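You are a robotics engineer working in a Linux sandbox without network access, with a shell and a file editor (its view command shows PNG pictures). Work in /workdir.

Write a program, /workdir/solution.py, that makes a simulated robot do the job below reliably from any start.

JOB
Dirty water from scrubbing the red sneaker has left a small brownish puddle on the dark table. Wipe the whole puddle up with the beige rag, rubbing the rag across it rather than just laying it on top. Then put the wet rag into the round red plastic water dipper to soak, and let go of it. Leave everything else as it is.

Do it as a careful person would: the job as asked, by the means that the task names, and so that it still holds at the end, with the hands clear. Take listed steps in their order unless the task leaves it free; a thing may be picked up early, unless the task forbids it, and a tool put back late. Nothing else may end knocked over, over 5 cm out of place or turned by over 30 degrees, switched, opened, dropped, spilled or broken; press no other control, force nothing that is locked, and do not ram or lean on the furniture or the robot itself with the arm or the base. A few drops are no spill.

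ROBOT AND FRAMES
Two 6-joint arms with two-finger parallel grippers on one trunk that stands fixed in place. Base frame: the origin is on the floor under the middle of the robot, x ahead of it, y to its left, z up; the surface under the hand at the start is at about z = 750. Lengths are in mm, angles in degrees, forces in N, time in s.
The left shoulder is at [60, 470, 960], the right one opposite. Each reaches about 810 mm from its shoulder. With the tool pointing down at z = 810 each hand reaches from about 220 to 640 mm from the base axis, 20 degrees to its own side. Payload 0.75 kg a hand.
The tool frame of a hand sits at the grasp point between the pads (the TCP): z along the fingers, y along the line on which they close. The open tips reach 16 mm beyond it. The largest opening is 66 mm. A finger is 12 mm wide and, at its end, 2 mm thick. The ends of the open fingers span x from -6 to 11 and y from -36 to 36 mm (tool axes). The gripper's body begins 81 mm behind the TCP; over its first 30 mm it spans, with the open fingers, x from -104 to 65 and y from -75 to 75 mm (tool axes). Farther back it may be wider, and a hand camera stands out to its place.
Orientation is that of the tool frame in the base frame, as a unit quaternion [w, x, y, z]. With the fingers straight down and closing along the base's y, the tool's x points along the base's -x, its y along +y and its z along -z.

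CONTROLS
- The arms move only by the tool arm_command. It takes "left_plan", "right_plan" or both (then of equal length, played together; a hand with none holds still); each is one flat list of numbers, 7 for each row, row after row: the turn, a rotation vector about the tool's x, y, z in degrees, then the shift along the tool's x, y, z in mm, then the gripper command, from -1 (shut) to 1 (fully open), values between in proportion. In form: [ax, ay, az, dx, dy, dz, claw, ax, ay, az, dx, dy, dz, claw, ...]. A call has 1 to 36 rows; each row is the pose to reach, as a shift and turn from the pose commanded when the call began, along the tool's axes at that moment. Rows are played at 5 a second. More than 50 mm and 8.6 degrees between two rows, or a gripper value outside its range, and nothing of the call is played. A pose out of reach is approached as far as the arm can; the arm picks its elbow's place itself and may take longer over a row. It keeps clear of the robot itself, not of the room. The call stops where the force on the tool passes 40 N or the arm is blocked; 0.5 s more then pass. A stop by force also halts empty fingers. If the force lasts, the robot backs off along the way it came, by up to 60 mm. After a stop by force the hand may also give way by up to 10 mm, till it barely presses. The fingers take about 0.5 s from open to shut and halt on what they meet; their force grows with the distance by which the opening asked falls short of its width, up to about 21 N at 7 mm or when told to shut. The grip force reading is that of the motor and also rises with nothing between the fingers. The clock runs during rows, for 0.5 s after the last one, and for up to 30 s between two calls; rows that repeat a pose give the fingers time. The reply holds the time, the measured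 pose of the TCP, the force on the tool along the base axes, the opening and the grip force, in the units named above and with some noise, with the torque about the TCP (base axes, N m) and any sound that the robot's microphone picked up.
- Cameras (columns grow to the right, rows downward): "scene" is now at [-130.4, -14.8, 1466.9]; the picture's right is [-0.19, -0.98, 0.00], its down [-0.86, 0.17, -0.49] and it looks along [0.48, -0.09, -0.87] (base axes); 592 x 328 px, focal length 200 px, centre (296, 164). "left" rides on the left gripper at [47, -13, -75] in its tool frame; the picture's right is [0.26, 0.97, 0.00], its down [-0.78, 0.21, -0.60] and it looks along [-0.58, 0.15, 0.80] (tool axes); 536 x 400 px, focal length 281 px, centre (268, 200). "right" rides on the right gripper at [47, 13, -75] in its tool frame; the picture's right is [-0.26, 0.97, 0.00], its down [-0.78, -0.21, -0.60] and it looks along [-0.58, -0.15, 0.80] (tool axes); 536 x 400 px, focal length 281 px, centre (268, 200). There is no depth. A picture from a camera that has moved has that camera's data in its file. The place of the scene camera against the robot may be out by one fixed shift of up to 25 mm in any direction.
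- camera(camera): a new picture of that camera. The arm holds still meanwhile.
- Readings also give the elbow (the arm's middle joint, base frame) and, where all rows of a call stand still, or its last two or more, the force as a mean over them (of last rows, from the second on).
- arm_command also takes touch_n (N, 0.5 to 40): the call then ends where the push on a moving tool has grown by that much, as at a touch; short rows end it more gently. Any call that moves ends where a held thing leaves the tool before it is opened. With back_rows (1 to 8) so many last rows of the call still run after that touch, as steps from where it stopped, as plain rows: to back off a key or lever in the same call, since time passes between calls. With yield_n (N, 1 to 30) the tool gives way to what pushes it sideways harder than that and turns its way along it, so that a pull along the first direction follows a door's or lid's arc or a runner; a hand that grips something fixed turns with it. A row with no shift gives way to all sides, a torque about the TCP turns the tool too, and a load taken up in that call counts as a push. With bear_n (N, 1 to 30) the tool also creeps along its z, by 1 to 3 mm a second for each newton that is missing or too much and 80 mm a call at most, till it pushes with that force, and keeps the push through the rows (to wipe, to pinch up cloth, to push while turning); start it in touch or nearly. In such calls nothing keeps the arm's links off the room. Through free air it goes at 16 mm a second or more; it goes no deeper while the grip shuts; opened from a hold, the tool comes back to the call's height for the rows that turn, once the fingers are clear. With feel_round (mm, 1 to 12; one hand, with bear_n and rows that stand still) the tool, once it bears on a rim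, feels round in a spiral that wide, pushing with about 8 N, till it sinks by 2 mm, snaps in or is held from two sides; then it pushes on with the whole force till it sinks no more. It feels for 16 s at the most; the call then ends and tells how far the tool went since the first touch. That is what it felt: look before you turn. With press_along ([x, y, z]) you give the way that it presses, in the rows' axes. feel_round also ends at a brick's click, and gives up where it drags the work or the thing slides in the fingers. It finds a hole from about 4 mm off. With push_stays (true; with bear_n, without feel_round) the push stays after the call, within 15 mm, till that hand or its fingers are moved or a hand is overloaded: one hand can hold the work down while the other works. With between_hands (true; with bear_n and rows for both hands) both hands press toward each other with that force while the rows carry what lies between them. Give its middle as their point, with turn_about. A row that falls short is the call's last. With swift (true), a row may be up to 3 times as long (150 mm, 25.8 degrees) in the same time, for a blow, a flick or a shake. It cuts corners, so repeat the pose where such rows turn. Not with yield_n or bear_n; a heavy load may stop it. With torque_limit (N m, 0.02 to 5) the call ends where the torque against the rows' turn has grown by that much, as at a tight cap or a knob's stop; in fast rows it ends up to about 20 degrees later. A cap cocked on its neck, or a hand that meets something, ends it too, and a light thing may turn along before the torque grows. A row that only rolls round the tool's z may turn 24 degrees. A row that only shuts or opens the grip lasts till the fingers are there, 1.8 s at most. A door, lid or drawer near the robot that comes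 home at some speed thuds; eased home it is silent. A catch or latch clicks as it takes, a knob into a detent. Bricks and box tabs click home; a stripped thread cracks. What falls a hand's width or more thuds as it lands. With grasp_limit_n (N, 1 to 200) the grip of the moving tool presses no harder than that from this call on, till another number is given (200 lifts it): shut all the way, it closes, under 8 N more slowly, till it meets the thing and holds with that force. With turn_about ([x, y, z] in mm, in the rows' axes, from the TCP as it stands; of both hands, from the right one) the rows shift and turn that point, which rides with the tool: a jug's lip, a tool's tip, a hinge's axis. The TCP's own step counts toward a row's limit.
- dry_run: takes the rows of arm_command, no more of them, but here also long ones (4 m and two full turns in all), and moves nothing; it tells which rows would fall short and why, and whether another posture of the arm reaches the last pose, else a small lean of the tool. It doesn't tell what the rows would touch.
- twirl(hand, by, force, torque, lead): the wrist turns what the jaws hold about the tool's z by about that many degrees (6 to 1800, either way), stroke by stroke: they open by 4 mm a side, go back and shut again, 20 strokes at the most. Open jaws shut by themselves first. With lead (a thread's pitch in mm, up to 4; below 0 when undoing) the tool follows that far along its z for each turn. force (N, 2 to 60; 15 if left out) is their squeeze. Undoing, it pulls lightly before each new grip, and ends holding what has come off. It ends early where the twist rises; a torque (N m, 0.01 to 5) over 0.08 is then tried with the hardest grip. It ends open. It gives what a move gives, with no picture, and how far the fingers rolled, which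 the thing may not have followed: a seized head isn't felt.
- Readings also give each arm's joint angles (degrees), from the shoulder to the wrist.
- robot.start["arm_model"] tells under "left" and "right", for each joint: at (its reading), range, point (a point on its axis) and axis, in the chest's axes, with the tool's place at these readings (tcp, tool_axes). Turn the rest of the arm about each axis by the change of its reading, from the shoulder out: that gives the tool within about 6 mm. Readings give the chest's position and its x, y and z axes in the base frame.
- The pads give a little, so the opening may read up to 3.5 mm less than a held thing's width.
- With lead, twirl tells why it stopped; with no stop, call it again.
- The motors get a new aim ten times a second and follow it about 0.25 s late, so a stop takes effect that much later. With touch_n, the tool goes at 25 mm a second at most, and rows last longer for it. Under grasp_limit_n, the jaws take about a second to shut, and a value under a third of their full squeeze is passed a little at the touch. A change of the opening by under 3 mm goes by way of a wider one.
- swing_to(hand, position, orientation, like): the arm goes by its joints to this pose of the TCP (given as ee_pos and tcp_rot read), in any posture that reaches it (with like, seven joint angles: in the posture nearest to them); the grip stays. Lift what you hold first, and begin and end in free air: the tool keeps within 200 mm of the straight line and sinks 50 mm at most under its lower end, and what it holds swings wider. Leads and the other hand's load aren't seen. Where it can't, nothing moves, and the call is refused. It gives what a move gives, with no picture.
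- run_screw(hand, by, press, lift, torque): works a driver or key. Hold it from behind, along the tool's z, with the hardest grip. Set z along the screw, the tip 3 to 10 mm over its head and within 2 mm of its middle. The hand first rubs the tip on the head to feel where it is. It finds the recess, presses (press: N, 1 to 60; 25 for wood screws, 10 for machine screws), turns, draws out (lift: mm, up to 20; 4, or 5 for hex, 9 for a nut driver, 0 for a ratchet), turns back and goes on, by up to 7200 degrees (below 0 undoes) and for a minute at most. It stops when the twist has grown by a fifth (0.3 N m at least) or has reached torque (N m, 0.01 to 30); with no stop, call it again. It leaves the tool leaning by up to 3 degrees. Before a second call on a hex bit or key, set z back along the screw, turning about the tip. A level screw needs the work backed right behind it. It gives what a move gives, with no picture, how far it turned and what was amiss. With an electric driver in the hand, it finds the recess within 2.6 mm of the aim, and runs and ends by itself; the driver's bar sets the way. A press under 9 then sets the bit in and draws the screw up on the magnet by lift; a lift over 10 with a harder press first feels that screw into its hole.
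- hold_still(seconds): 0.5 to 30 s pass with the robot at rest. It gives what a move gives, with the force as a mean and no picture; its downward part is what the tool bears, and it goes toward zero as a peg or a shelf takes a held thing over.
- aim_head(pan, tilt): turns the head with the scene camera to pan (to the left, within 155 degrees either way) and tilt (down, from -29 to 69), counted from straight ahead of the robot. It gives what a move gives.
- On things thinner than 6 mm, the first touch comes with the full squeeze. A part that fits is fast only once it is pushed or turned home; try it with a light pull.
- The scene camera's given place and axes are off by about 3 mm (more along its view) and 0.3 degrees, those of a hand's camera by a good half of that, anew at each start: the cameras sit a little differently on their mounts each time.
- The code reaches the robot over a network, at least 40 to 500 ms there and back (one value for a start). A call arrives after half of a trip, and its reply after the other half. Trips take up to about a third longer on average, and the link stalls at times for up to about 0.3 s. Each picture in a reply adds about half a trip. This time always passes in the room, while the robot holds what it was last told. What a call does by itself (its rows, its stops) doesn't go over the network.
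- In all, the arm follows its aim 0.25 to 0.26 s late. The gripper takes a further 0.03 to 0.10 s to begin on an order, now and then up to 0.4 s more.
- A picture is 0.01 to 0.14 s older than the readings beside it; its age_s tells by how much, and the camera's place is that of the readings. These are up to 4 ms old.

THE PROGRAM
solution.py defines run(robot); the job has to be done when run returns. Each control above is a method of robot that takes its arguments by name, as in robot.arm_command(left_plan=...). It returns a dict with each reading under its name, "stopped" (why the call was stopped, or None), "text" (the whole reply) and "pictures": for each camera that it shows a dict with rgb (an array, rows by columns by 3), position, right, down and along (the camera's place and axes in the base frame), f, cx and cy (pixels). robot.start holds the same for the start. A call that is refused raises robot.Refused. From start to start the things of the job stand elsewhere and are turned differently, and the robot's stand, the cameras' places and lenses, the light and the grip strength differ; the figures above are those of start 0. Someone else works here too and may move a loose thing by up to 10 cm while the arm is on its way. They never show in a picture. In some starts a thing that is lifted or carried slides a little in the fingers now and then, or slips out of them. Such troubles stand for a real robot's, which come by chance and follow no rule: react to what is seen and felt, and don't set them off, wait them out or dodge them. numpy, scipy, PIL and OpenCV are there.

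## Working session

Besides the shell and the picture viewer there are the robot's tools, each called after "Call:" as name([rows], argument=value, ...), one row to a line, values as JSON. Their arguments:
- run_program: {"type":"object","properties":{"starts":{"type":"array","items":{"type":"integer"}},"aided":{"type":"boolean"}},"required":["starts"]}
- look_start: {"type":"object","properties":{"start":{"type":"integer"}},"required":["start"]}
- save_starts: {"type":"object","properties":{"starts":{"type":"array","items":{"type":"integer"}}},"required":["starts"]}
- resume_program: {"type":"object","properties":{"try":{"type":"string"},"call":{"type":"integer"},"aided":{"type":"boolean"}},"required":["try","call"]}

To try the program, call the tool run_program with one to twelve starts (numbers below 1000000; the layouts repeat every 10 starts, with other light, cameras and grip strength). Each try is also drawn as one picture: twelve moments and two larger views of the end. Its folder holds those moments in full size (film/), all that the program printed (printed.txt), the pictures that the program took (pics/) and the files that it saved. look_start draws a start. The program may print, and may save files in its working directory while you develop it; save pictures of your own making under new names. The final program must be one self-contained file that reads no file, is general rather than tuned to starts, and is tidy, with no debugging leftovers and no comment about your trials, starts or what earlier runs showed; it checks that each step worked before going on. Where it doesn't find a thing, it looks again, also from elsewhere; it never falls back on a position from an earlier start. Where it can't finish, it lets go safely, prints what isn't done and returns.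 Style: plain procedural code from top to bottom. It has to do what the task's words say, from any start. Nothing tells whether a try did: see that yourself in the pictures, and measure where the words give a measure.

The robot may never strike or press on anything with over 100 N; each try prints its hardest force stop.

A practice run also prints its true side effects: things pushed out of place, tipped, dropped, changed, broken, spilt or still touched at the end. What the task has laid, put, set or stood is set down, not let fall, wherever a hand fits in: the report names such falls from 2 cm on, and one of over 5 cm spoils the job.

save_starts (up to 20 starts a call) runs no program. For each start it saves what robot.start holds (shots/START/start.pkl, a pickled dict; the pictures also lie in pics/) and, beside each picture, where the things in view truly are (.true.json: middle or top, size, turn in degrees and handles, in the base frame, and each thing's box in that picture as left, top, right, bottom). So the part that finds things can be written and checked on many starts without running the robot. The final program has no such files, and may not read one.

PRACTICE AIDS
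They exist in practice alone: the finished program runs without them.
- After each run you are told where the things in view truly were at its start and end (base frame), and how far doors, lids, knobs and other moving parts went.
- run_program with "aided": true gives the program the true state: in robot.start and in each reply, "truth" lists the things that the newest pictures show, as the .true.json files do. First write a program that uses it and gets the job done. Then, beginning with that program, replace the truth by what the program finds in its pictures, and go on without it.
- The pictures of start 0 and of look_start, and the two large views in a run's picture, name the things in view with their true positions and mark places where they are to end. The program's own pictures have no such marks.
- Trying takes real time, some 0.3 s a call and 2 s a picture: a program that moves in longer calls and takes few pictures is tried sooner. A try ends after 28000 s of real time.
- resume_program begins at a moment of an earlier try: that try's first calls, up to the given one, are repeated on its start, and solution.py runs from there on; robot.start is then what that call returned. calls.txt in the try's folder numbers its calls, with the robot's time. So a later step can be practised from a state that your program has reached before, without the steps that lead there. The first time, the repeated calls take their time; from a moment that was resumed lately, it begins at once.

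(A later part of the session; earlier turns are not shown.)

View /workdir/tmp/a.png

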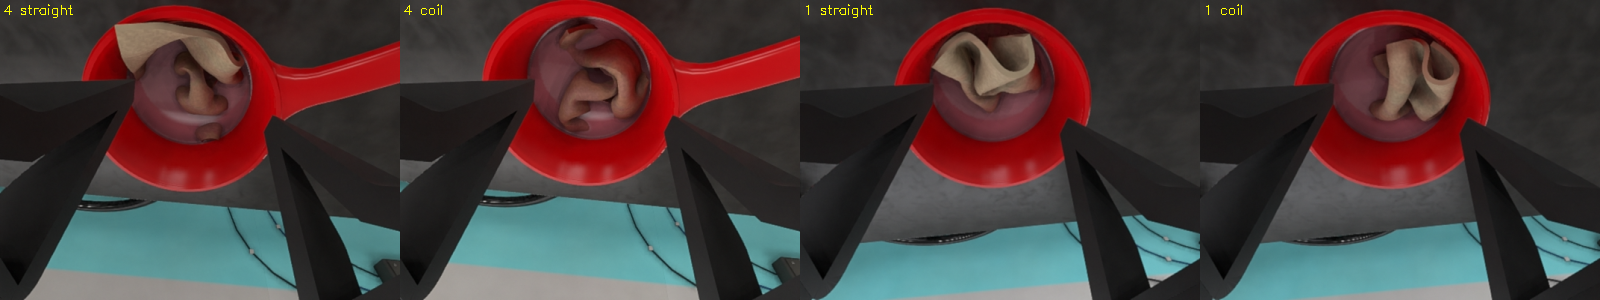

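```bash
cd /workdir && cat -n main.py
```

```text
     1	"""Wipe the puddle up with the rag, then put the rag into the red dipper to soak.
     2	
     3	The left hand wipes and carries. If the rag lies beyond its reach, the right hand first
     4	slides it closer. Lengths are in mm and angles in degrees, in the robot's base frame.
     5	"""
     6	import cv2
     7	import numpy as np
     8	from scipy import ndimage
     9	from scipy.spatial.transform import Rotation
    10	
    11	# The robot.
    12	SHOULDER = {"left": np.array([60.0, 470.0, 960.0]), "right": np.array([60.0, -470.0, 960.0])}
    13	PARKED = {"left": [280.0, 480.0, 1100.0], "right": [280.0, -400.0, 1100.0]}
    14	DOWN = Rotation.from_matrix([[-1, 0, 0], [0, 1, 0], [0, 0, -1]])
    15	HAND_LENGTH = 200.0     # from the wrist to the TCP
    16	WRIST_REACH = 568.0     # from the shoulder to the wrist, with the elbow still bent
    17	PINCH_REACH = 672.0     # level distance from the shoulder at which cloth can be pinched
    18	STAND_EDGE_X = 150.0    # the hand's body stays ahead of the robot's stand
    19	BODY = np.array([[x, side * y, z] for z in (-81, -111) for side in (-1, 1)
    20	                 for x, y in ((65, 0), (65, 35), (40, 75), (0, 75), (-40, 75), (-72, 55),
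    21	                              (-104, 35), (-104, 0))] + [[0, 45, -20], [0, -45, -20]], float)
    22	HEAD = {"pan": 8.0, "tilt": 48.0}
    23	OPEN, AJAR, SHUT = 1.0, 0.0, -1.0
    24	EMPTY_WIDTH = 1.0       # shut fingers read less than this with nothing between them
    25	PRESS_N = 4.0
    26	
    27	# The table and the dipper.
    28	TABLE_Z = 750.0
    29	RIM_Z, RIM_RADIUS, FOOT_RADIUS, HANDLE_END = 874.0, 82.5, 66.0, 220.0
    30	HOVER_Z = 940.0         # an empty hand clears the things on the table
    31	CARRY_Z = 1080.0        # the hanging rag clears the dipper
    32	RELEASE_Z = 826.0       # the held rag rests on the dipper's bottom
    33	
    34	# The table seen from above, as a grid of cells.
    35	CELL = 2.5
    36	GRID = np.stack(np.meshgrid(np.arange(150, 850, CELL), np.arange(-560, 700, CELL),
    37	                            indexing="ij"), -1)
    38	ANGLES = np.radians(np.arange(0, 360, 5))
    39	ROUND = np.stack([np.cos(ANGLES), np.sin(ANGLES)], -1)
    40	
    41	
    42	# ---------------------------------------------------------------- pictures
    43	
    44	def at(xy, z):
    45	    """Points of the plane, lifted to the height z."""
    46	    xy = np.asarray(xy, float)
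    47	    return np.concatenate([xy, np.broadcast_to(z, xy.shape[:-1])[..., None]], -1)
    48	
    49	
    50	def length(vectors):
    51	    return np.linalg.norm(vectors, axis=-1)
    52	
    53	
    54	def colour_cast(picture):
    55	    """A camera's colour cast, from the dark grey table and robot in a wide view."""
    56	    rgb = cv2.blur(picture["rgb"].astype(np.float32), (5, 5)) + 0.1
    57	    level = rgb.mean(-1)
    58	    grey = (level > 20) & (level < 100) & (np.ptp(rgb, axis=-1) < 0.28 * level)
    59	    return np.median(rgb[grey] / level[grey, None], axis=0) if grey.any() else np.float32(1)
    60	
    61	
    62	def look(robot, job, camera="scene"):
    63	    """A new picture, freed of the camera's colour cast."""
    64	    picture = dict(robot.camera(camera=camera)["pictures"][camera])
    65	    picture["rgb"] = picture["rgb"].astype(np.float32) / job["cast"][camera]
    66	    if camera == "scene":
    67	        picture["position"] = np.asarray(picture["position"]) + at(job["camera_shift"], 0.0)
    68	    return picture
    69	
    70	
    71	def sample(picture, image, points):
    72	    """The image's values where the points appear in the picture; 0 out of view."""
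    73	    rays = points - np.asarray(picture["position"])
    74	    depth = np.maximum(rays @ picture["along"], 1e-3)
    75	    column = picture["cx"] - 0.5 + picture["f"] * (rays @ picture["right"]) / depth
    76	    row = picture["cy"] - 0.5 + picture["f"] * (rays @ picture["down"]) / depth
    77	    return ndimage.map_coordinates(image.astype(np.float32), [row, column], order=1)
    78	
    79	
    80	def top_view(picture, z):
    81	    points = at(GRID, z)
    82	    return np.stack([sample(picture, picture["rgb"][..., k], points) for k in range(3)], -1)
    83	
    84	
    85	def hsv(rgb):
    86	    return cv2.split(cv2.cvtColor(cv2.GaussianBlur(rgb, (0, 0), 1.0), cv2.COLOR_RGB2HSV))
    87	
    88	
    89	def cloth_colour(rgb, least_hue=12):
    90	    """Beige, down to the reddish brown of cloth that has taken up dirty water."""
    91	    hue, saturation, value = hsv(rgb)
    92	    return ((hue > least_hue) & (hue < 58) & (saturation > 0.14) & (saturation < 0.55)
    93	            & (saturation * value > 12))
    94	
    95	
    96	def depth_inside(mask):
    97	    """For each cell, its distance to the nearest cell outside the mask."""
    98	    return ndimage.distance_transform_edt(mask) * CELL
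    99	
   100	
   101	def blobs(mask):
   102	    labels, count = ndimage.label(mask)
   103	    return (labels == k for k in range(1, count + 1))
   104	
   105	
   106	def area(mask):
   107	    return mask.sum() * CELL ** 2
   108	
   109	
   110	def find_puddle(picture):
   111	    """The cells of an evenly brown patch with bare table all round it, or None."""
   112	    hue, saturation, value = hsv(top_view(picture, TABLE_Z))
   113	    coloured = (saturation > 0.18) & (saturation * value > 15)
   114	    brown = coloured & (hue > 10) & (hue < 36) & (saturation < 0.55)
   115	    best, least = None, 4.0
   116	    for patch in blobs(ndimage.binary_opening(brown, iterations=2)):
   117	        if not 800 < area(patch) < 12000:
   118	            continue
   119	        away = depth_inside(~patch)
   120	        core = depth_inside(patch) > 5
   121	        misfit = (abs(np.median(hue[core]) - 24) / 5
   122	                  + value[core].std() / value[core].mean() / 0.06
   123	                  + coloured[(away > 10) & (away < 35)].mean() / 0.15)
   124	        if misfit < least:
   125	            best, least = ndimage.binary_fill_holes(patch), misfit
   126	    return best
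   127	
   128	
   129	def find_rag(picture, near, within):
   130	    """The middle and the cells of the rag-sized beige patch closest to `near`, or None."""
   131	    cloth = cloth_colour(top_view(picture, TABLE_Z + 15))
   132	    cloth = ndimage.binary_fill_holes(ndimage.binary_closing(cloth, iterations=1))
   133	    depth = depth_inside(cloth)
   134	    best = None
   135	    for core in blobs(depth > 27):
   136	        patch = depth_inside(~core) <= 27
   137	        if not 6500 < area(patch) < 48000:
   138	            continue
   139	        weights = np.maximum(depth[core] - 0.55 * depth[core].max(), 0)
   140	        middle = np.average(GRID[core], axis=0, weights=weights)
   141	        if length(middle - near) < within:
   142	            best, within = (middle, cloth & (depth_inside(~patch) < 25)), length(middle - near)
   143	    return best
   144	
   145	
   146	def redness(picture):
   147	    red, green, blue = cv2.split(picture["rgb"])
   148	    return np.clip(((red - np.maximum(green, blue)) / (red + 25) - 0.25) / 0.35, 0, 1)
   149	
   150	
   151	def outline_fit(picture, red, centres, slack):
   152	    """How well a dipper at each centre fits: red inside its outline and none outside."""
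   153	    centres = centres[:, None, :]
   154	    to_camera = np.asarray(picture["position"]) - at(centres + RIM_RADIUS * ROUND, RIM_Z)
   155	    normals = at(ROUND, (FOOT_RADIUS - RIM_RADIUS) / (RIM_Z - TABLE_Z))
   156	    wall_seen = (to_camera * normals).sum(-1) > 0
   157	    radius = np.where(wall_seen, FOOT_RADIUS, RIM_RADIUS)[..., None]
   158	    z = np.where(wall_seen, TABLE_Z + 2, RIM_Z - 2)
   159	    inside = sample(picture, red, at(centres + (radius - slack) * ROUND, z))
   160	    outside = sample(picture, red, at(centres + (radius + slack) * ROUND, z))
   161	    return (inside * (1 - outside)).mean(-1)
   162	
   163	
   164	def find_dipper(picture, near, within):
   165	    """The middle of the dipper's bowl, or None."""
   166	    red = redness(picture)
   167	    centre = np.asarray(near, float)
   168	    for span, step, slacks in ((within, 10, (12,)), (12, 1, (3, 6, 9))):
   169	        steps = np.arange(-span, span + 1, step)
   170	        centres = centre + np.stack(np.meshgrid(steps, steps), -1).reshape(-1, 2)
   171	        fit = np.mean([outline_fit(picture, red, centres, slack) for slack in slacks], axis=0)
   172	        centre = centres[fit.argmax()]
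   173	    return centre if fit.max() > 0.28 else None
   174	
   175	
   176	def find_handle(picture, centre):
   177	    """The direction in which the dipper's handle points."""
   178	    rays = centre + np.arange(100, HANDLE_END - 8, 6)[:, None, None] * ROUND
   179	    aside = 34 * ROUND[:, ::-1] * [-1, 1]
   180	    red = redness(picture)
   181	    on, left, right = (sample(picture, red, at(rays + shift, RIM_Z - 6))
   182	                       for shift in (0, aside, -aside))
   183	    fit = ndimage.uniform_filter1d((on - 0.48 * (left + right)).mean(0), 3, mode="wrap")
   184	    return ROUND[fit.argmax()]
   185	
   186	
   187	def find_overhang(picture, job):
   188	    """Where cloth lies on the dipper's rim or handle, and the way that edge runs, or None."""
   189	    cloth = cloth_colour(picture["rgb"])
   190	    centre, handle = job["dipper"], job["handle"]
   191	    on_rim = sample(picture, cloth, at(centre + (RIM_RADIUS - 3) * ROUND, RIM_Z - 2)) > 0.5
   192	    if on_rim.sum() >= 3:
   193	        out = ROUND[ndimage.gaussian_filter1d(on_rim * 1.0, 5, mode="wrap").argmax()]
   194	        return centre + (RIM_RADIUS - 7) * out, out[::-1] * [-1, 1]
   195	    points = centre + np.arange(RIM_RADIUS, HANDLE_END - 30, 7)[:, None] * handle
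   196	    on_handle = sample(picture, cloth, at(points, RIM_Z - 4)) > 0.5
   197	    if on_handle.sum() >= 5:
   198	        return points[on_handle].mean(0), handle
   199	    return None
   200	
   201	
   202	def pale_marks(picture):
   203	    """Cells that stand out from the table round them, as a film of dirty water does."""
   204	    view = cv2.GaussianBlur(top_view(picture, TABLE_Z), (0, 0), 0.8)
   205	    ground = cv2.medianBlur(np.clip(view, 0, 255).astype(np.uint8), 31).astype(np.float32)
   206	    return view[..., 0] - ground[..., 0] > 4 + 0.1 * ground[..., 0]
   207	
   208	
   209	def find_remnants(picture, job):
   210	    """The cells at and round the puddle's place that still look wet."""
   211	    wet = pale_marks(picture) | cloth_colour(top_view(picture, TABLE_Z))
   212	    return wet & (depth_inside(~job["puddle"]) < 35) & ~job["table_marks"]
   213	
   214	
   215	def dipper_gap(job, xy):
   216	    """The level distance from points to the dipper, handle included."""
   217	    offset = xy - job["dipper"]
   218	    along = np.clip(offset @ job["handle"], 0, HANDLE_END - 15)
   219	    return np.minimum(length(offset) - RIM_RADIUS,
   220	                      length(offset - along[..., None] * job["handle"]) - 20)
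   221	
   222	
   223	def free_room(picture, job, rag_cells):
   224	    """For each cell, the distance to the nearest thing but the rag and the puddle."""
   225	    _, saturation, value = hsv(top_view(picture, TABLE_Z + 15))
   226	    things = (saturation * value > 30) | (value > 160)
   227	    things &= depth_inside(~(rag_cells | job["puddle"])) > 20
   228	    things = ndimage.binary_opening(things, iterations=3)
   229	    return np.minimum(depth_inside(~things), dipper_gap(job, GRID))
   230	
   231	
   232	def least_along(field, start, ends):
   233	    """The least value of a field of cells on the straight way to each end."""
   234	    way = start + np.linspace(0.25, 1, 10).reshape(-1, *[1] * np.ndim(ends)) * (ends - start)
   235	    cells = np.moveaxis((way - GRID[0, 0]) / CELL, -1, 0)
   236	    return ndimage.map_coordinates(field, cells, order=0, mode="nearest").min(0)
   237	
   238	
   239	# ---------------------------------------------------------------- motion
   240	
   241	def pose(job, hand):
   242	    w, x, y, z = job["reading"][hand + "_tcp_rot"]
   243	    return np.array(job["reading"][hand + "_ee_pos"], float), Rotation.from_quat([x, y, z, w])
   244	
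   245	
   246	def holds(job, hand):
   247	    return job["grip"][hand] == SHUT and job["reading"][hand + "_gripper_width"] > EMPTY_WIDTH
   248	
   249	
   250	def best_turn(job, hand, points, yaw=0.0, yaw_weight=0.08):
   251	    """The most upright orientation that reaches the points, clear of dipper and stand.
   252	
   253	    It leans only about the closing line, so that both fingertips stay at one height."""
   254	    points = np.atleast_2d(points)
   255	    choices = np.array([(y, lean) for y in range(-100, 101, 10) for lean in range(-24, 45, 2)])
   256	    axes = (Rotation.from_euler("ZY", choices * [1, -1], degrees=True) * DOWN).as_matrix()
   257	    wrists = points - HAND_LENGTH * axes[:, None, :, 2]
   258	    stretch = length(wrists - SHOULDER[hand]).max(1) - WRIST_REACH
   259	    body = points[:, None] + (BODY @ axes.transpose(0, 2, 1))[:, None]
   260	    cramp = np.minimum(30 - dipper_gap(job, body[..., :2]), RIM_Z + 20 - body[..., 2])
   261	    cramp[:, dipper_gap(job, points[:, :2]) < 10, -2:] = 0
   262	    cramp = np.maximum(cramp, STAND_EDGE_X - body[..., 0]).max((1, 2))
   263	    cost = (abs(choices[:, 1]) + yaw_weight * abs(choices[:, 0] - yaw)
   264	            + 2 * np.maximum(stretch, 0) + 2 * np.maximum(cramp, 0))
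   265	    return Rotation.from_matrix(axes[cost.argmin()])
   266	
   267	
   268	def line(start, end, step):
   269	    """Poses from one pose to another, at most `step` mm and 7 degrees apart."""
   270	    shift, turn = end[0] - start[0], (start[1].inv() * end[1]).as_rotvec()
   271	    count = int(np.ceil(max(length(shift) / step, np.degrees(length(turn)) / 7, 1)))
   272	    return [(start[0] + shift * part, start[1] * Rotation.from_rotvec(turn * part))
   273	            for part in np.arange(1, count + 1) / count]
   274	
   275	
   276	def play(robot, job, hand, poses, press=False):
   277	    """Runs through poses that lead on from the hand's present one; False if cut short."""
   278	    origin, axes = pose(job, hand)
   279	    held = holds(job, hand)
   280	    for first in range(0, len(poses), 36):
   281	        part = poses[first:first + 36]
   282	        rows = [[*(axes.inv() * turn).as_rotvec(degrees=True),
   283	                 *axes.inv().apply(place - origin), job["grip"][hand]] for place, turn in part]
   284	        options = {hand + "_plan": np.ravel(rows).tolist()}
   285	        if press:
   286	            options.update(bear_n=PRESS_N, press_along=axes.inv().apply([0, 0, -1]).tolist())
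   287	        job["reading"] = robot.arm_command(**options)
   288	        if job["reading"]["stopped"] or (held and not holds(job, hand)):
   289	            return False
   290	        origin, axes = part[-1]
< truncated lines 292-393 >
...ft", place, best_turn(job, "left", place, yaw), tolerance=12)
   393	    return look(robot, job, "left")
   394	
   395	
   396	def survey(robot, job):
   397	    """Finds the dipper and the puddle, and ties the scene camera to the left hand."""
   398	    job["reading"] = robot.aim_head(**HEAD)
   399	    park(robot, job, "left")
   400	    park(robot, job, "right")
   401	    for picture in views(robot, job):
   402	        centre = find_dipper(picture, [520, 250], 350)
   403	        if centre is not None:
   404	            job["dipper"], job["handle"] = centre, find_handle(picture, centre)
   405	            break
   406	    else:
   407	        raise RuntimeError("the dipper was not found")
   408	
   409	    for _ in range(3):
   410	        close = find_dipper(look_into_dipper(robot, job), job["dipper"], 40)
   411	        park(robot, job, "left")
   412	        moved = follow_dipper(look(robot, job), job)
   413	        if close is not None and moved is not None and moved <= 6:
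   414	            job["camera_shift"], job["dipper"] = close - job["dipper"], close
   415	            break
   416	
   417	    for picture in views(robot, job):
   418	        job["puddle"] = find_puddle(picture)
   419	        if job["puddle"] is not None:
   420	            marks = pale_marks(picture) & (depth_inside(~job["puddle"]) > 12)
   421	            job["table_marks"] = ndimage.binary_dilation(marks, iterations=2)
   422	            job["wet"] = job["puddle"]
   423	            job["rag"] = GRID[job["puddle"]].mean(0)
   424	            return
   425	    raise RuntimeError("the puddle was not found")
   426	
   427	
   428	def rag_in_dipper(picture, job):
   429	    bowl = length(GRID - job["dipper"]) < FOOT_RADIUS
   430	    red, green, blue = cv2.split(cv2.GaussianBlur(top_view(picture, RIM_Z - 55), (0, 0), 1.0))
   431	    return area(bowl & (green - blue > 3 + 0.03 * red) & (red > 1.08 * green)) > 300
   432	
   433	
   434	def locate_rag(robot, job):
   435	    """Where the loose rag is: ("table", free room), ("edge", overhang) or ("dipper", None)."""
   436	    if dipper_gap(job, job["rag"]) < 130 and job["carried"]:
   437	        follow_dipper(look(robot, job), job)
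   438	        close = look_into_dipper(robot, job)
   439	        park(robot, job, "left")
   440	        wide = look(robot, job)
   441	        if (follow_dipper(wide, job) or 0) > 15:
   442	            close = look_into_dipper(robot, job)
   443	        overhang = find_overhang(close, job) or find_overhang(wide, job)
   444	        if overhang:
   445	            return "edge", overhang
   446	        if rag_in_dipper(close, job) or (job["released"] and not find_rag(wide, job["rag"], 300)):
   447	            return "dipper", None
   448	    park(robot, job, "left")
   449	    park(robot, job, "right")
   450	    for picture in views(robot, job):
   451	        found = find_rag(picture, job["rag"], 450)
   452	        if found:
   453	            follow_dipper(look(robot, job), job)
   454	            job["rag"] = found[0]
   455	            return "table", free_room(picture, job, found[1])
   456	    raise RuntimeError("the rag was not found")
   457	
   458	
   459	# ---------------------------------------------------------------- steps of the job
   460	
   461	def pinch_rag(robot, job, hand):
   462	    """Pinches up the middle of the rag where it lies on the table; False if that fails."""
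   463	    job["grip"][hand] = OPEN
   464	    for _ in range(3):
   465	        if length(job["rag"] - SHOULDER[hand][:2]) > PINCH_REACH + 15:
   466	            return False
   467	        turn = best_turn(job, hand, at([job["rag"]] * 2, np.array([20, 90]) + TABLE_Z))
   468	        above = at(job["rag"], HOVER_Z)
   469	        travel(robot, job, hand, above, best_turn(job, hand, above, yaw_of(turn), 0.5), 20)
   470	        found = find_rag(look(robot, job), job["rag"], 160)
   471	        if not found or length(found[0] - job["rag"]) < 20:
   472	            break
   473	        job["rag"] = found[0]
   474	    move(robot, job, hand, at(job["rag"], TABLE_Z + 85), turn, step=25)
   475	    move(robot, job, hand, at(job["rag"], TABLE_Z + 35), turn, step=12, tolerance=20)
   476	    if not bear_down(robot, job, hand):
   477	        return False
   478	    picture = look(robot, job, hand)
   479	    place, turn = pose(job, hand)
   480	    between = place + turn.apply([[x, y, 8] for x in (-15, 0, 15, 30) for y in (-20, 0, 20)])
   481	    if sample(picture, cloth_colour(picture["rgb"], 5), between).mean() < 0.5:
   482	        return False
   483	    set_grip(robot, job, hand, SHUT, press=True)
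   484	    return holds(job, hand)
   485	
   486	
   487	def lay_down(robot, job, hand):
   488	    """Lowers what the hand holds onto what is below it, lets go and draws back."""
   489	    if holds(job, hand):
   490	        xy = pose(job, hand)[0][:2]
   491	        place = at(xy, RIM_Z + 35 if dipper_gap(job, xy) < 70 else TABLE_Z + 35)
   492	        turn = best_turn(job, hand, place, yaw_of(pose(job, hand)[1]), 0.5)
   493	        move(robot, job, hand, place, turn, step=15, tolerance=10)
   494	    if job["grip"][hand] != OPEN:
   495	        set_grip(robot, job, hand, OPEN)
   496	    rise(robot, job, hand, HOVER_Z + 50)
   497	
   498	
   499	def slide_rag_over(robot, job, room):
   500	    """The right hand slides the rag to a dry, free place that the left hand reaches."""
   501	    if not pinch_rag(robot, job, "right"):
   502	        return
   503	    start, turn = pose(job, "right")
   504	    spots = GRID[::4, ::4].reshape(-1, 2)
   505	    shortfalls = [length(spots - SHOULDER["left"][:2]) - (PINCH_REACH - 35),
   506	                  length(spots - SHOULDER["right"][:2]) - (PINCH_REACH - 35),
   507	                  100 - least_along(room, start[:2], spots),
   508	                  135 - least_along(depth_inside(~job["puddle"]), start[:2], spots),
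   509	                  (STAND_EDGE_X + 150 - spots[:, 0]) / 2]
   510	    cost = length(spots - start[:2]) + 5 * np.maximum(shortfalls, 0).sum(0)
   511	    place = at(spots[cost.argmin()], TABLE_Z + 50)
   512	    move(robot, job, "right", at(start[:2], place[2] + 10), step=15, tolerance=30)
   513	    move(robot, job, "right", place, best_turn(job, "right", place, yaw_of(turn)), 15, 12)
   514	    job["rag"] = pose(job, "right")[0][:2]
   515	
   516	
   517	def strokes(cells):
   518	    """The corners of a path that rubs to and fro over the cells, sideways and then ahead."""
   519	    low, high = GRID[cells].min(0), GRID[cells].max(0)
   520	    middle = (low + high) / 2
   521	    corners = [[middle[0], y] for y in (high[1] + 30, low[1] - 30)]
   522	    for across, along in ((0, 1), (1, 0)):
   523	        count = int(np.ceil((high[across] - low[across] + 20) / 15)) + 1
   524	        lanes = np.linspace(low[across] - 10, high[across] + 10, count)
   525	        ends = [low[along] - 25, high[along] + 25]
   526	        for lane in sorted(lanes, key=lambda v: v * np.sign(middle - corners[-1])[across]):
   527	            for end in sorted(ends, key=lambda v: abs(v - corners[-1][along])):
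   528	                corners.append([lane, end] if along else [end, lane])
   529	    return np.maximum(corners, [STAND_EDGE_X + 45, -np.inf])
   530	
   531	
   532	def set_down_beside_puddle(robot, job, room):
   533	    """Carries the rag to free table next to the puddle and presses it down there."""
   534	    middle = GRID[job["puddle"]].mean(0)
   535	    spots = middle + 140 * ROUND
   536	    merit = np.min([least_along(room, middle, spots), spots[:, 0] - STAND_EDGE_X,
   537	                    PINCH_REACH + 60 - length(spots - SHOULDER["left"][:2])], axis=0)
   538	    place = at(spots[merit.argmax()], TABLE_Z + 45)
   539	    turn = best_turn(job, "left", place - [0, 0, 25], yaw_of(pose(job, "left")[1]))
   540	    travel(robot, job, "left", place, turn, tolerance=15)
   541	    return holds(job, "left") and bear_down(robot, job, "left")
   542	
   543	
   544	def wipe(robot, job, room):
   545	    """Rubs the puddle until the table looks dry; ends with the rag lifted, unless it is lost."""
   546	    middle = GRID[job["puddle"]].mean(0)
   547	    while job["wet"].any():
   548	        if job["wipes"] == 5:
   549	            raise RuntimeError("wet marks stay on the table")
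   550	        place = pose(job, "left")[0]
   551	        if place[2] > TABLE_Z + 50 or least_along(room, place[:2], middle) < 70:
   552	            if not set_down_beside_puddle(robot, job, room):
   553	                return False
   554	        poses = [pose(job, "left")]
   555	        corners = at(strokes(job["wet"]), poses[0][0][2])
   556	        turn = best_turn(job, "left", corners, yaw_of(poses[0][1]))
   557	        for corner in [at(middle, corners[0, 2]), *corners]:
   558	            poses += line(poses[-1], (corner, turn), 22)
   559	        finished = play(robot, job, "left", poses[1:], press=True)
   560	        if not holds(job, "left"):
   561	            return False
   562	        job["wipes"] += 1
   563	
   564	        job["carried"] = True
   565	        move(robot, job, "left", at(middle + [30, 0], TABLE_Z + 110), step=20, tolerance=40)
   566	        aside = at(middle + [80, 0], CARRY_Z)
   567	        if holds(job, "left"):
   568	            move(robot, job, "left", aside, best_turn(job, "left", aside, yaw_of(turn)), 25, 15)
   569	        if not holds(job, "left"):
   570	            return False
   571	        remnants = find_remnants(look(robot, job), job)
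   572	        if finished:
   573	            job["wet"] = remnants if area(remnants) > 20 else np.zeros_like(remnants)
   574	    return True
   575	
   576	
   577	def pinch_overhang(robot, job, point, way):
   578	    """Pinches cloth that lies on an edge of the dipper, closing along that edge."""
   579	    yaw = (np.degrees(np.arctan2(-way[0], way[1])) + 90) % 180 - 90
   580	    turn = best_turn(job, "left", at(point, RIM_Z + 15), yaw, 1.0)
   581	    job["grip"]["left"] = OPEN
   582	    travel(robot, job, "left", at(point, HOVER_Z), turn)
   583	    move(robot, job, "left", at(point, RIM_Z + 14), turn, step=8, tolerance=4)
   584	    set_grip(robot, job, "left", SHUT)
   585	    return holds(job, "left")
   586	
   587	
   588	def depth_in_dipper(turn):
   589	    """The height to which the TCP may sink in the dipper, the hand's body clear of the rim."""
   590	    return max(RELEASE_Z, RIM_Z + 18 - turn.apply(BODY[:-2])[:, 2].min())
   591	
   592	
   593	def coil_down(robot, job, yaw):
   594	    """Sinks into the dipper in a small twisting loop, which folds the rag's flaps inward."""
   595	    centre = job["dipper"]
   596	    start = pose(job, "left")
   597	    turn = best_turn(job, "left", at(centre, RELEASE_Z + 30), yaw, 0.5)
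   598	    turn = turn * Rotation.from_euler("z", 90, degrees=True)
   599	    end = at(centre, depth_in_dipper(turn))
   600	    poses = line(start, (end, turn), 5)
   601	    parts = np.linspace(0, 1, len(poses))
   602	    angles = 3 * np.pi * parts
   603	    loop = 26 * np.sin(np.pi * parts)[:, None] * np.stack([np.cos(angles), np.sin(angles)], -1)
   604	    play(robot, job, "left", [(p + at(off, 0.0), q) for (p, q), off in zip(poses, loop)])
   605	    if length(pose(job, "left")[0] - end) > 8:
   606	        move(robot, job, "left", end, turn, step=10, tolerance=8)
   607	
   608	
   609	def put_in_dipper(robot, job):
   610	    """Lowers the hanging rag into the dipper until it rests there, and lets go."""
   611	    job["released"] = False
   612	    rise(robot, job, "left", CARRY_Z)
   613	    for _ in range(4):
   614	        if not holds(job, "left"):
   615	            return
   616	        follow_dipper(look(robot, job), job)
   617	        centre = job["dipper"]
   618	        outward = centre - SHOULDER["left"][:2]
   619	        yaw = np.degrees(np.arctan2(outward[1], outward[0]))
   620	        for z in (CARRY_Z, RIM_Z + 130, RIM_Z + 50):
   621	            place = at(centre, z)
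   622	            miss = move(robot, job, "left", place, best_turn(job, "left", place, yaw), step=20)
   623	            if not holds(job, "left"):
   624	                return
   625	            if miss > 25:
   626	                raise RuntimeError("the hand does not get over the dipper")
   627	            if (follow_dipper(look(robot, job), job) or 0) > 15:
   628	                rise(robot, job, "left", CARRY_Z)
   629	                break
   630	        else:
   631	            coil_down(robot, job, yaw)
   632	            set_grip(robot, job, "left", AJAR)
   633	            job["released"] = True
   634	            rise(robot, job, "left", HOVER_Z + 30)
   635	            return
   636	    raise RuntimeError("the dipper does not stay in one place")
   637	
   638	
   639	def do_job(robot, job):
   640	    survey(robot, job)
   641	    for _ in range(12):
   642	        where, found = locate_rag(robot, job)
   643	        if where == "dipper":
   644	            if job["wet"].any():
   645	                raise RuntimeError("the rag got into the dipper too early")
   646	            return
   647	        if where == "table" and length(job["rag"] - SHOULDER["left"][:2]) > PINCH_REACH:
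   648	            slide_rag_over(robot, job, found)
   649	            lay_down(robot, job, "right")
   650	            continue
   651	        if where == "table":
   652	            job["room"] = found
   653	            gripped = pinch_rag(robot, job, "left")
   654	        else:
   655	            gripped = pinch_overhang(robot, job, *found)
   656	        if gripped:
   657	            if wipe(robot, job, job["room"]):
   658	                put_in_dipper(robot, job)
   659	            job["rag"] = pose(job, "left")[0][:2]
   660	        lay_down(robot, job, "left")
   661	    raise RuntimeError("too many attempts failed")
   662	
   663	
   664	def run(robot):
   665	    job = {"reading": robot.start, "grip": {"left": OPEN, "right": OPEN},
   666	           "cast": {name: colour_cast(view) for name, view in robot.start["pictures"].items()},
   667	           "camera_shift": np.zeros(2), "dipper": np.array([5000.0, 0.0]), "handle": ROUND[0],
   668	           "wet": None, "wipes": 0, "carried": False, "released": False}
   669	    try:
   670	        do_job(robot, job)
   671	        print("Done: the puddle is wiped up and the rag is in the dipper.")
   672	    except (RuntimeError, robot.Refused) as reason:
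   673	        if job["wet"] is None or job["wet"].any():
   674	            print("Not done: the puddle is not wholly wiped up.")
   675	        print(f"Not done: the rag is not soaking in the dipper as asked ({reason}).")
   676	    for hand in ("left", "right"):
   677	        try:
   678	            lay_down(robot, job, hand)
   679	            park(robot, job, hand)
   680	        except robot.Refused as reason:
   681	            print(f"The {hand} hand could not draw back: {reason}")
```

```bash
cd /workdir && cat tmp/dbg.py tmp/res.py tmp/ends.py tmp/sum.py tmp/show.py tmp/lib.py; ls runs
```

```text
# ---- practice logging
import sys as _sys
_run, _play, _look = run, play, look
def play(robot, job, hand, poses, press=False):
    ok=_play(robot, job, hand, poses, press); r=job['reading']; p,R=pose(job,hand)
    f=_sys._getframe(1);n=[]
    while f.f_code.co_name not in('do_job','run'): n.append(f.f_code.co_name);f=f.f_back
    print(f"{r['time']:6.1f} {hand[0]} {'/'.join(n[::-1]):32s} n={len(poses)} aim={poses[-1][0].round().astype(int)} p={p.round().astype(int)} yaw={yaw_of(R):.0f} lean={np.degrees(np.arccos(min(1,-R.as_matrix()[2,2]))):.0f} F={np.round(r[hand+'_ft_force']).astype(int)} w={r[hand+'_gripper_width']}", r['stopped'] or '', [l for l in r['text'].split('\n') if 'sound' in l or 'hear' in l] or '',file=_log)
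    return ok
def look(robot, job, camera='scene'):
    return _look(robot,job,camera)
def _wrap(name,fmt):
    f=globals()[name]
    def g(*a,**k):
        v=f(*a,**k);print('      >',name,None if v is None else fmt(v),file=_log);return v
    globals()[name]=g
_wrap('find_dipper',lambda v:v.round());_wrap('find_handle',lambda v:round(np.degrees(np.arctan2(v[1],v[0]))))
_wrap('find_puddle',lambda v:(GRID[v].mean(0).round(),area(v)));_wrap('find_rag',lambda v:(v[0].round(),area(v[1])))
_wrap('find_remnants',lambda v:(area(v),GRID[v].mean(0).round() if v.any() else ''));_wrap('find_overhang',lambda v:v);_wrap('rag_in_dipper',lambda v:v)
_wrap('locate_rag',lambda v:v[0])
class _R:
    def __init__(s,r): s.r=r
    def __getattr__(s,k): return getattr(s.r,k)
    def camera(s,**k):
        v=s.r.camera(**k);t=v.get('truth') or []
        for x in (t['things'] if isinstance(t,dict) else t):
            if 'rag' in x['name']: print('      T',k['camera'],x['centre'],'top',x['top_z'],'hull',np.array(x['corners']).astype(int).tolist(),'low',min(c[2] for c in x['own_corners']),file=_log)
        return v
def run(robot):
    global _log
    _log=open('log.txt','w',buffering=1)
    global do_job
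    d=do_job;J={}
    def dj(robot,job): J['j']=job;d(robot,job)
    do_job=dj
    robot=_R(robot)
    robot.start.setdefault("pictures",{}); _run(robot)
    job=J['j'];print('shift',job['camera_shift'],'wipes',job['wipes'])
    if job.get('puddle') is not None:
        m=GRID[job['puddle']].mean(0)
        R=Rotation.from_euler('ZY',[-60,15],degrees=True)*DOWN
        travel(robot,job,'left',at(m+[0,0],925.),R,30);look(robot,job,'left');park(robot,job,'left')

def do_job(robot,job):
    job['cast']={c:colour_cast(robot.camera(camera=c if c!='left' else 'right')['pictures'][c if c!='left' else 'right']) for c in ('scene','left','right')}
    job['reading']=robot.hold_still(seconds=.5)
    job['camera_shift']=np.array(SHIFT,float);job['grip']['left']=SHUT
    p=look(robot,job);job['dipper']=find_dipper(p,[520,250],350);job['handle']=find_handle(p,job['dipper'])
    job['wet']=np.zeros(GRID.shape[:2],bool);job['carried']=True
    put_in_dipper(robot,job)
    look_into_dipper(robot,job)
import sys,glob
from lib import *
ims=[];lab=[]
for d in sorted(glob.glob('/workdir/runs/'+sys.argv[1]+'*')):
    l=sorted(glob.glob(d+'/pics/*_left.png'));s=sorted(glob.glob(d+'/pics/*_scene.png'))
    n=int(sys.argv[2]) if len(sys.argv)>2 else 2
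    ims+=[crop(loadpic(s[-1]),(420,130,800),w=220,h=165)]+[loadpic(f)['rgb'] for f in l[-n:]];lab+=[d.split('_')[-1]]+['']*n
ims=[(255*(i/255.)**.75).astype(np.uint8) for i in ims]
sheet(ims,6,size=(280,210),labels=lab)
import sys,glob,re
for d in sorted(glob.glob('/workdir/runs/'+sys.argv[1]+'*')):
    L=open(d+'/log.txt').read().split('\n');out=[];last=None;F=0
    for l in L:
        m=re.search(r'F=\[(.*?)\] w=([-\d.]+)(.*)',l)
        if m:
            F=max(F,sum(float(v)**2 for v in m[1].split())**.5)
            name=l.split()[2]
            if m[3].strip(): out.append(f'!{l.split()[0]} {name} w={m[2]} {m[3].strip()[:90]}!')
            elif ('set_grip' in name and 'pinch' in name) or name=='wipe': out.append(f"{l.split()[1]}:{name.split('/')[0]} w={m[2]}")
        elif '> locate_rag' in l: out.append(l.split()[-1].upper())
        elif '> find_remnants' in l: out.append('rem'+re.search(r'float64\(([\d.]+)',l)[1])
        elif '> find_overhang' in l and 'None' not in l: out.append('OVERHANG')
        elif '> find_dipper None' in l or 'find_rag None' in l: out.append(l.split()[1]+'=None')
        elif ' T ' in l: last=l
    print(d.split('/')[-1],f'Fmax={F:.0f}',' | '.join(out),'|',re.sub(r'hull.*','',last or '').strip())
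import sys,glob
from lib import *
d=glob.glob('/workdir/runs/'+sys.argv[1]+'*')[0]
fs=sorted(glob.glob(d+'/pics/*.png'))
fs=[f for f in fs if (f.split('/')[-1][:3]!='000' if len(sys.argv)<3 else any(a in f.split('/')[-1] for a in sys.argv[2:]))]
sheet([crop(loadpic(f),(400,100,830),w=220,h=165) if 'scene' in f else loadpic(f)['rgb'] for f in fs],4,size=(400,300),labels=[f.split('/')[-1] for f in fs])
import numpy as np,pickle,json,cv2
from PIL import Image
def load(s): return pickle.load(open(f'/workdir/shots/{s}/start.pkl','rb'))
def truth(s,c='scene'): return {t['name']:t for t in json.load(open(f'/workdir/shots/{s}/pics/000_{c}.true.json'))['things']}
def proj(p,P):
    d=np.asarray(P,float)-p['position']
    z=d@p['along']
    return np.stack([p['cx']+p['f']*(d@p['right'])/z,p['cy']+p['f']*(d@p['down'])/z],-1)
def ortho(p,z=750,x0=150,x1=800,y0=-550,y1=650,res=1.5):
    X,Y=np.meshgrid(np.arange(x1,x0,-res),np.arange(y1,y0,-res),indexing='ij')
    uv=proj(p,np.stack([X,Y,X*0+z],-1)).astype(np.float32)-.5
    return cv2.remap(p['rgb'],uv[...,0],uv[...,1],cv2.INTER_CUBIC)
def loadpic(f):
    j=json.load(open(f[:-4]+'.json'))
    p={k:(np.array(v) if isinstance(v,list) else v) for k,v in j.items()}
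    p['rgb']=np.array(Image.open(f).convert('RGB'));return p
def crop(p,P=(380,60,800),w=200,h=150,K=3):
    u=proj(p,P).astype(int);im=np.pad(p['rgb'],((200,200),(200,200),(0,0)))
    return cv2.resize(im[200+u[1]-h//2:200+u[1]+h//2,200+u[0]-w//2:200+u[0]+w//2],None,fx=K,fy=K,interpolation=cv2.INTER_CUBIC)
def sheet(ims,n=3,out='/workdir/tmp/a.png',size=None,labels=None):
    size=size or ims[0].shape[1::-1]
    ims=[cv2.resize(i,size,interpolation=cv2.INTER_AREA) for i in ims]
    if labels:
        for i,l in zip(ims,labels): cv2.putText(i,str(l),(3,14),0,.45,(255,255,0),1)
    while len(ims)%n: ims.append(ims[0]*0)
    Image.fromarray(np.vstack([np.hstack(ims[i:i+n]) for i in range(0,len(ims),n)])).save(out)
002_start0
003_start1
004_start15
004_start2
004_start8
005_start1
005_start2
005_start5
006_start0
006_start1
006_start3
006_start4
006_start6
006_start7
006_start8
006_start9
007_start4
008_start1
```

```bash
cd /workdir && sed -n 288,396p main.py
```

```text
        if job["reading"]["stopped"] or (held and not holds(job, hand)):
            return False
        origin, axes = part[-1]
    return True


def move(robot, job, hand, place, turn=None, step=35, tolerance=6):
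    """Goes straight to a place and makes up for the soft joints; returns the miss."""
    place = np.asarray(place, float)
    turn = pose(job, hand)[1] if turn is None else turn
    held = holds(job, hand)
    for _ in range(3):
        play(robot, job, hand, line(pose(job, hand), (place, turn), step))
        miss = length(pose(job, hand)[0] - place)
        if miss < tolerance or (held and not holds(job, hand)):
            break
    return miss


def rise(robot, job, hand, z):
    """Goes straight up to a height, leaning more if the arm needs that."""
    place, turn = pose(job, hand)
    if place[2] < z - 20:
        place[2] = z
        if length(place - turn.apply([0, 0, HAND_LENGTH]) - SHOULDER[hand]) > WRIST_REACH:
            turn = best_turn(job, hand, place, yaw_of(turn), 0.5)
        move(robot, job, hand, place, turn, step=25, tolerance=20)


def travel(robot, job, hand, place, turn, tolerance=6):
    """Goes to a place over the top of the things on the table; returns the miss."""
    height = max(CARRY_Z if holds(job, hand) else HOVER_Z + 40, place[2])
    if length(pose(job, hand)[0][:2] - place[:2]) > 60:
        rise(robot, job, hand, height)
        above = at(place[:2], height)
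        if height > place[2] + 45:
            move(robot, job, hand, above, best_turn(job, hand, above, yaw_of(turn), 0.5),
                 tolerance=30)
    return move(robot, job, hand, place, turn, 25 if holds(job, hand) else 35, tolerance)


def yaw_of(turn):
    x, y, _ = turn.apply([0, 1, 0])
    return np.degrees(np.arctan2(-x, y))


def park(robot, job, hand):
    if length(pose(job, hand)[0] - PARKED[hand]) > 40:
        rise(robot, job, hand, HOVER_Z + 50)
        job["grip"][hand] = OPEN
        move(robot, job, hand, PARKED[hand], DOWN, step=40, tolerance=30)


def set_grip(robot, job, hand, grip, press=False):
    job["grip"][hand] = grip
    play(robot, job, hand, [pose(job, hand)] * 4, press)


def bear_down(robot, job, hand):
    """Sinks until the fingers bear on the table; False if something else holds them up."""
    for _ in range(5):
        before = pose(job, hand)
        play(robot, job, hand, [before] * 5, press=True)
        z = pose(job, hand)[0][2]
        if z < TABLE_Z + 22 or (z < TABLE_Z + 38 and before[0][2] - z < 2):
            return True
    return z < TABLE_Z + 45


# ---------------------------------------------------------------- looking for things

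def views(robot, job):
    """Pictures of the table: the usual one, then others from elsewhere for as long as asked."""
    yield look(robot, job)
    for pan, tilt in ((-20, 58), (35, 58)):
        robot.aim_head(pan=pan, tilt=tilt)
        picture = look(robot, job)
        job["reading"] = robot.aim_head(**HEAD)
        yield picture
    for hand, xy in (("right", [220, -220]), ("left", [220, 80]), ("left", [240, 330]),
                     ("left", [450, 330])):
        travel(robot, job, hand, at(xy, 1060.0), DOWN, tolerance=30)
        picture = look(robot, job, hand)
        park(robot, job, hand)
        yield picture


def follow_dipper(picture, job):
    """Updates the dipper's place if it has been moved; returns how far, or None if unseen."""
    centre = find_dipper(picture, job["dipper"], 140)
    if centre is None:
        return None
    moved = length(centre - job["dipper"])
    if moved > 6:
        job["dipper"], job["handle"] = centre, find_handle(picture, centre)
    return moved


def look_into_dipper(robot, job):
    """The left hand's picture from just above the dipper."""
    inward = SHOULDER["left"][:2] - job["dipper"]
    place = at(job["dipper"] + 45 * inward / length(inward), HOVER_Z + 10)
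    yaw = np.degrees(np.arctan2(-inward[1], -inward[0]))
    job["grip"]["left"] = OPEN
    travel(robot, job, "left", place, best_turn(job, "left", place, yaw), tolerance=12)
    return look(robot, job, "left")


def survey(robot, job):
```

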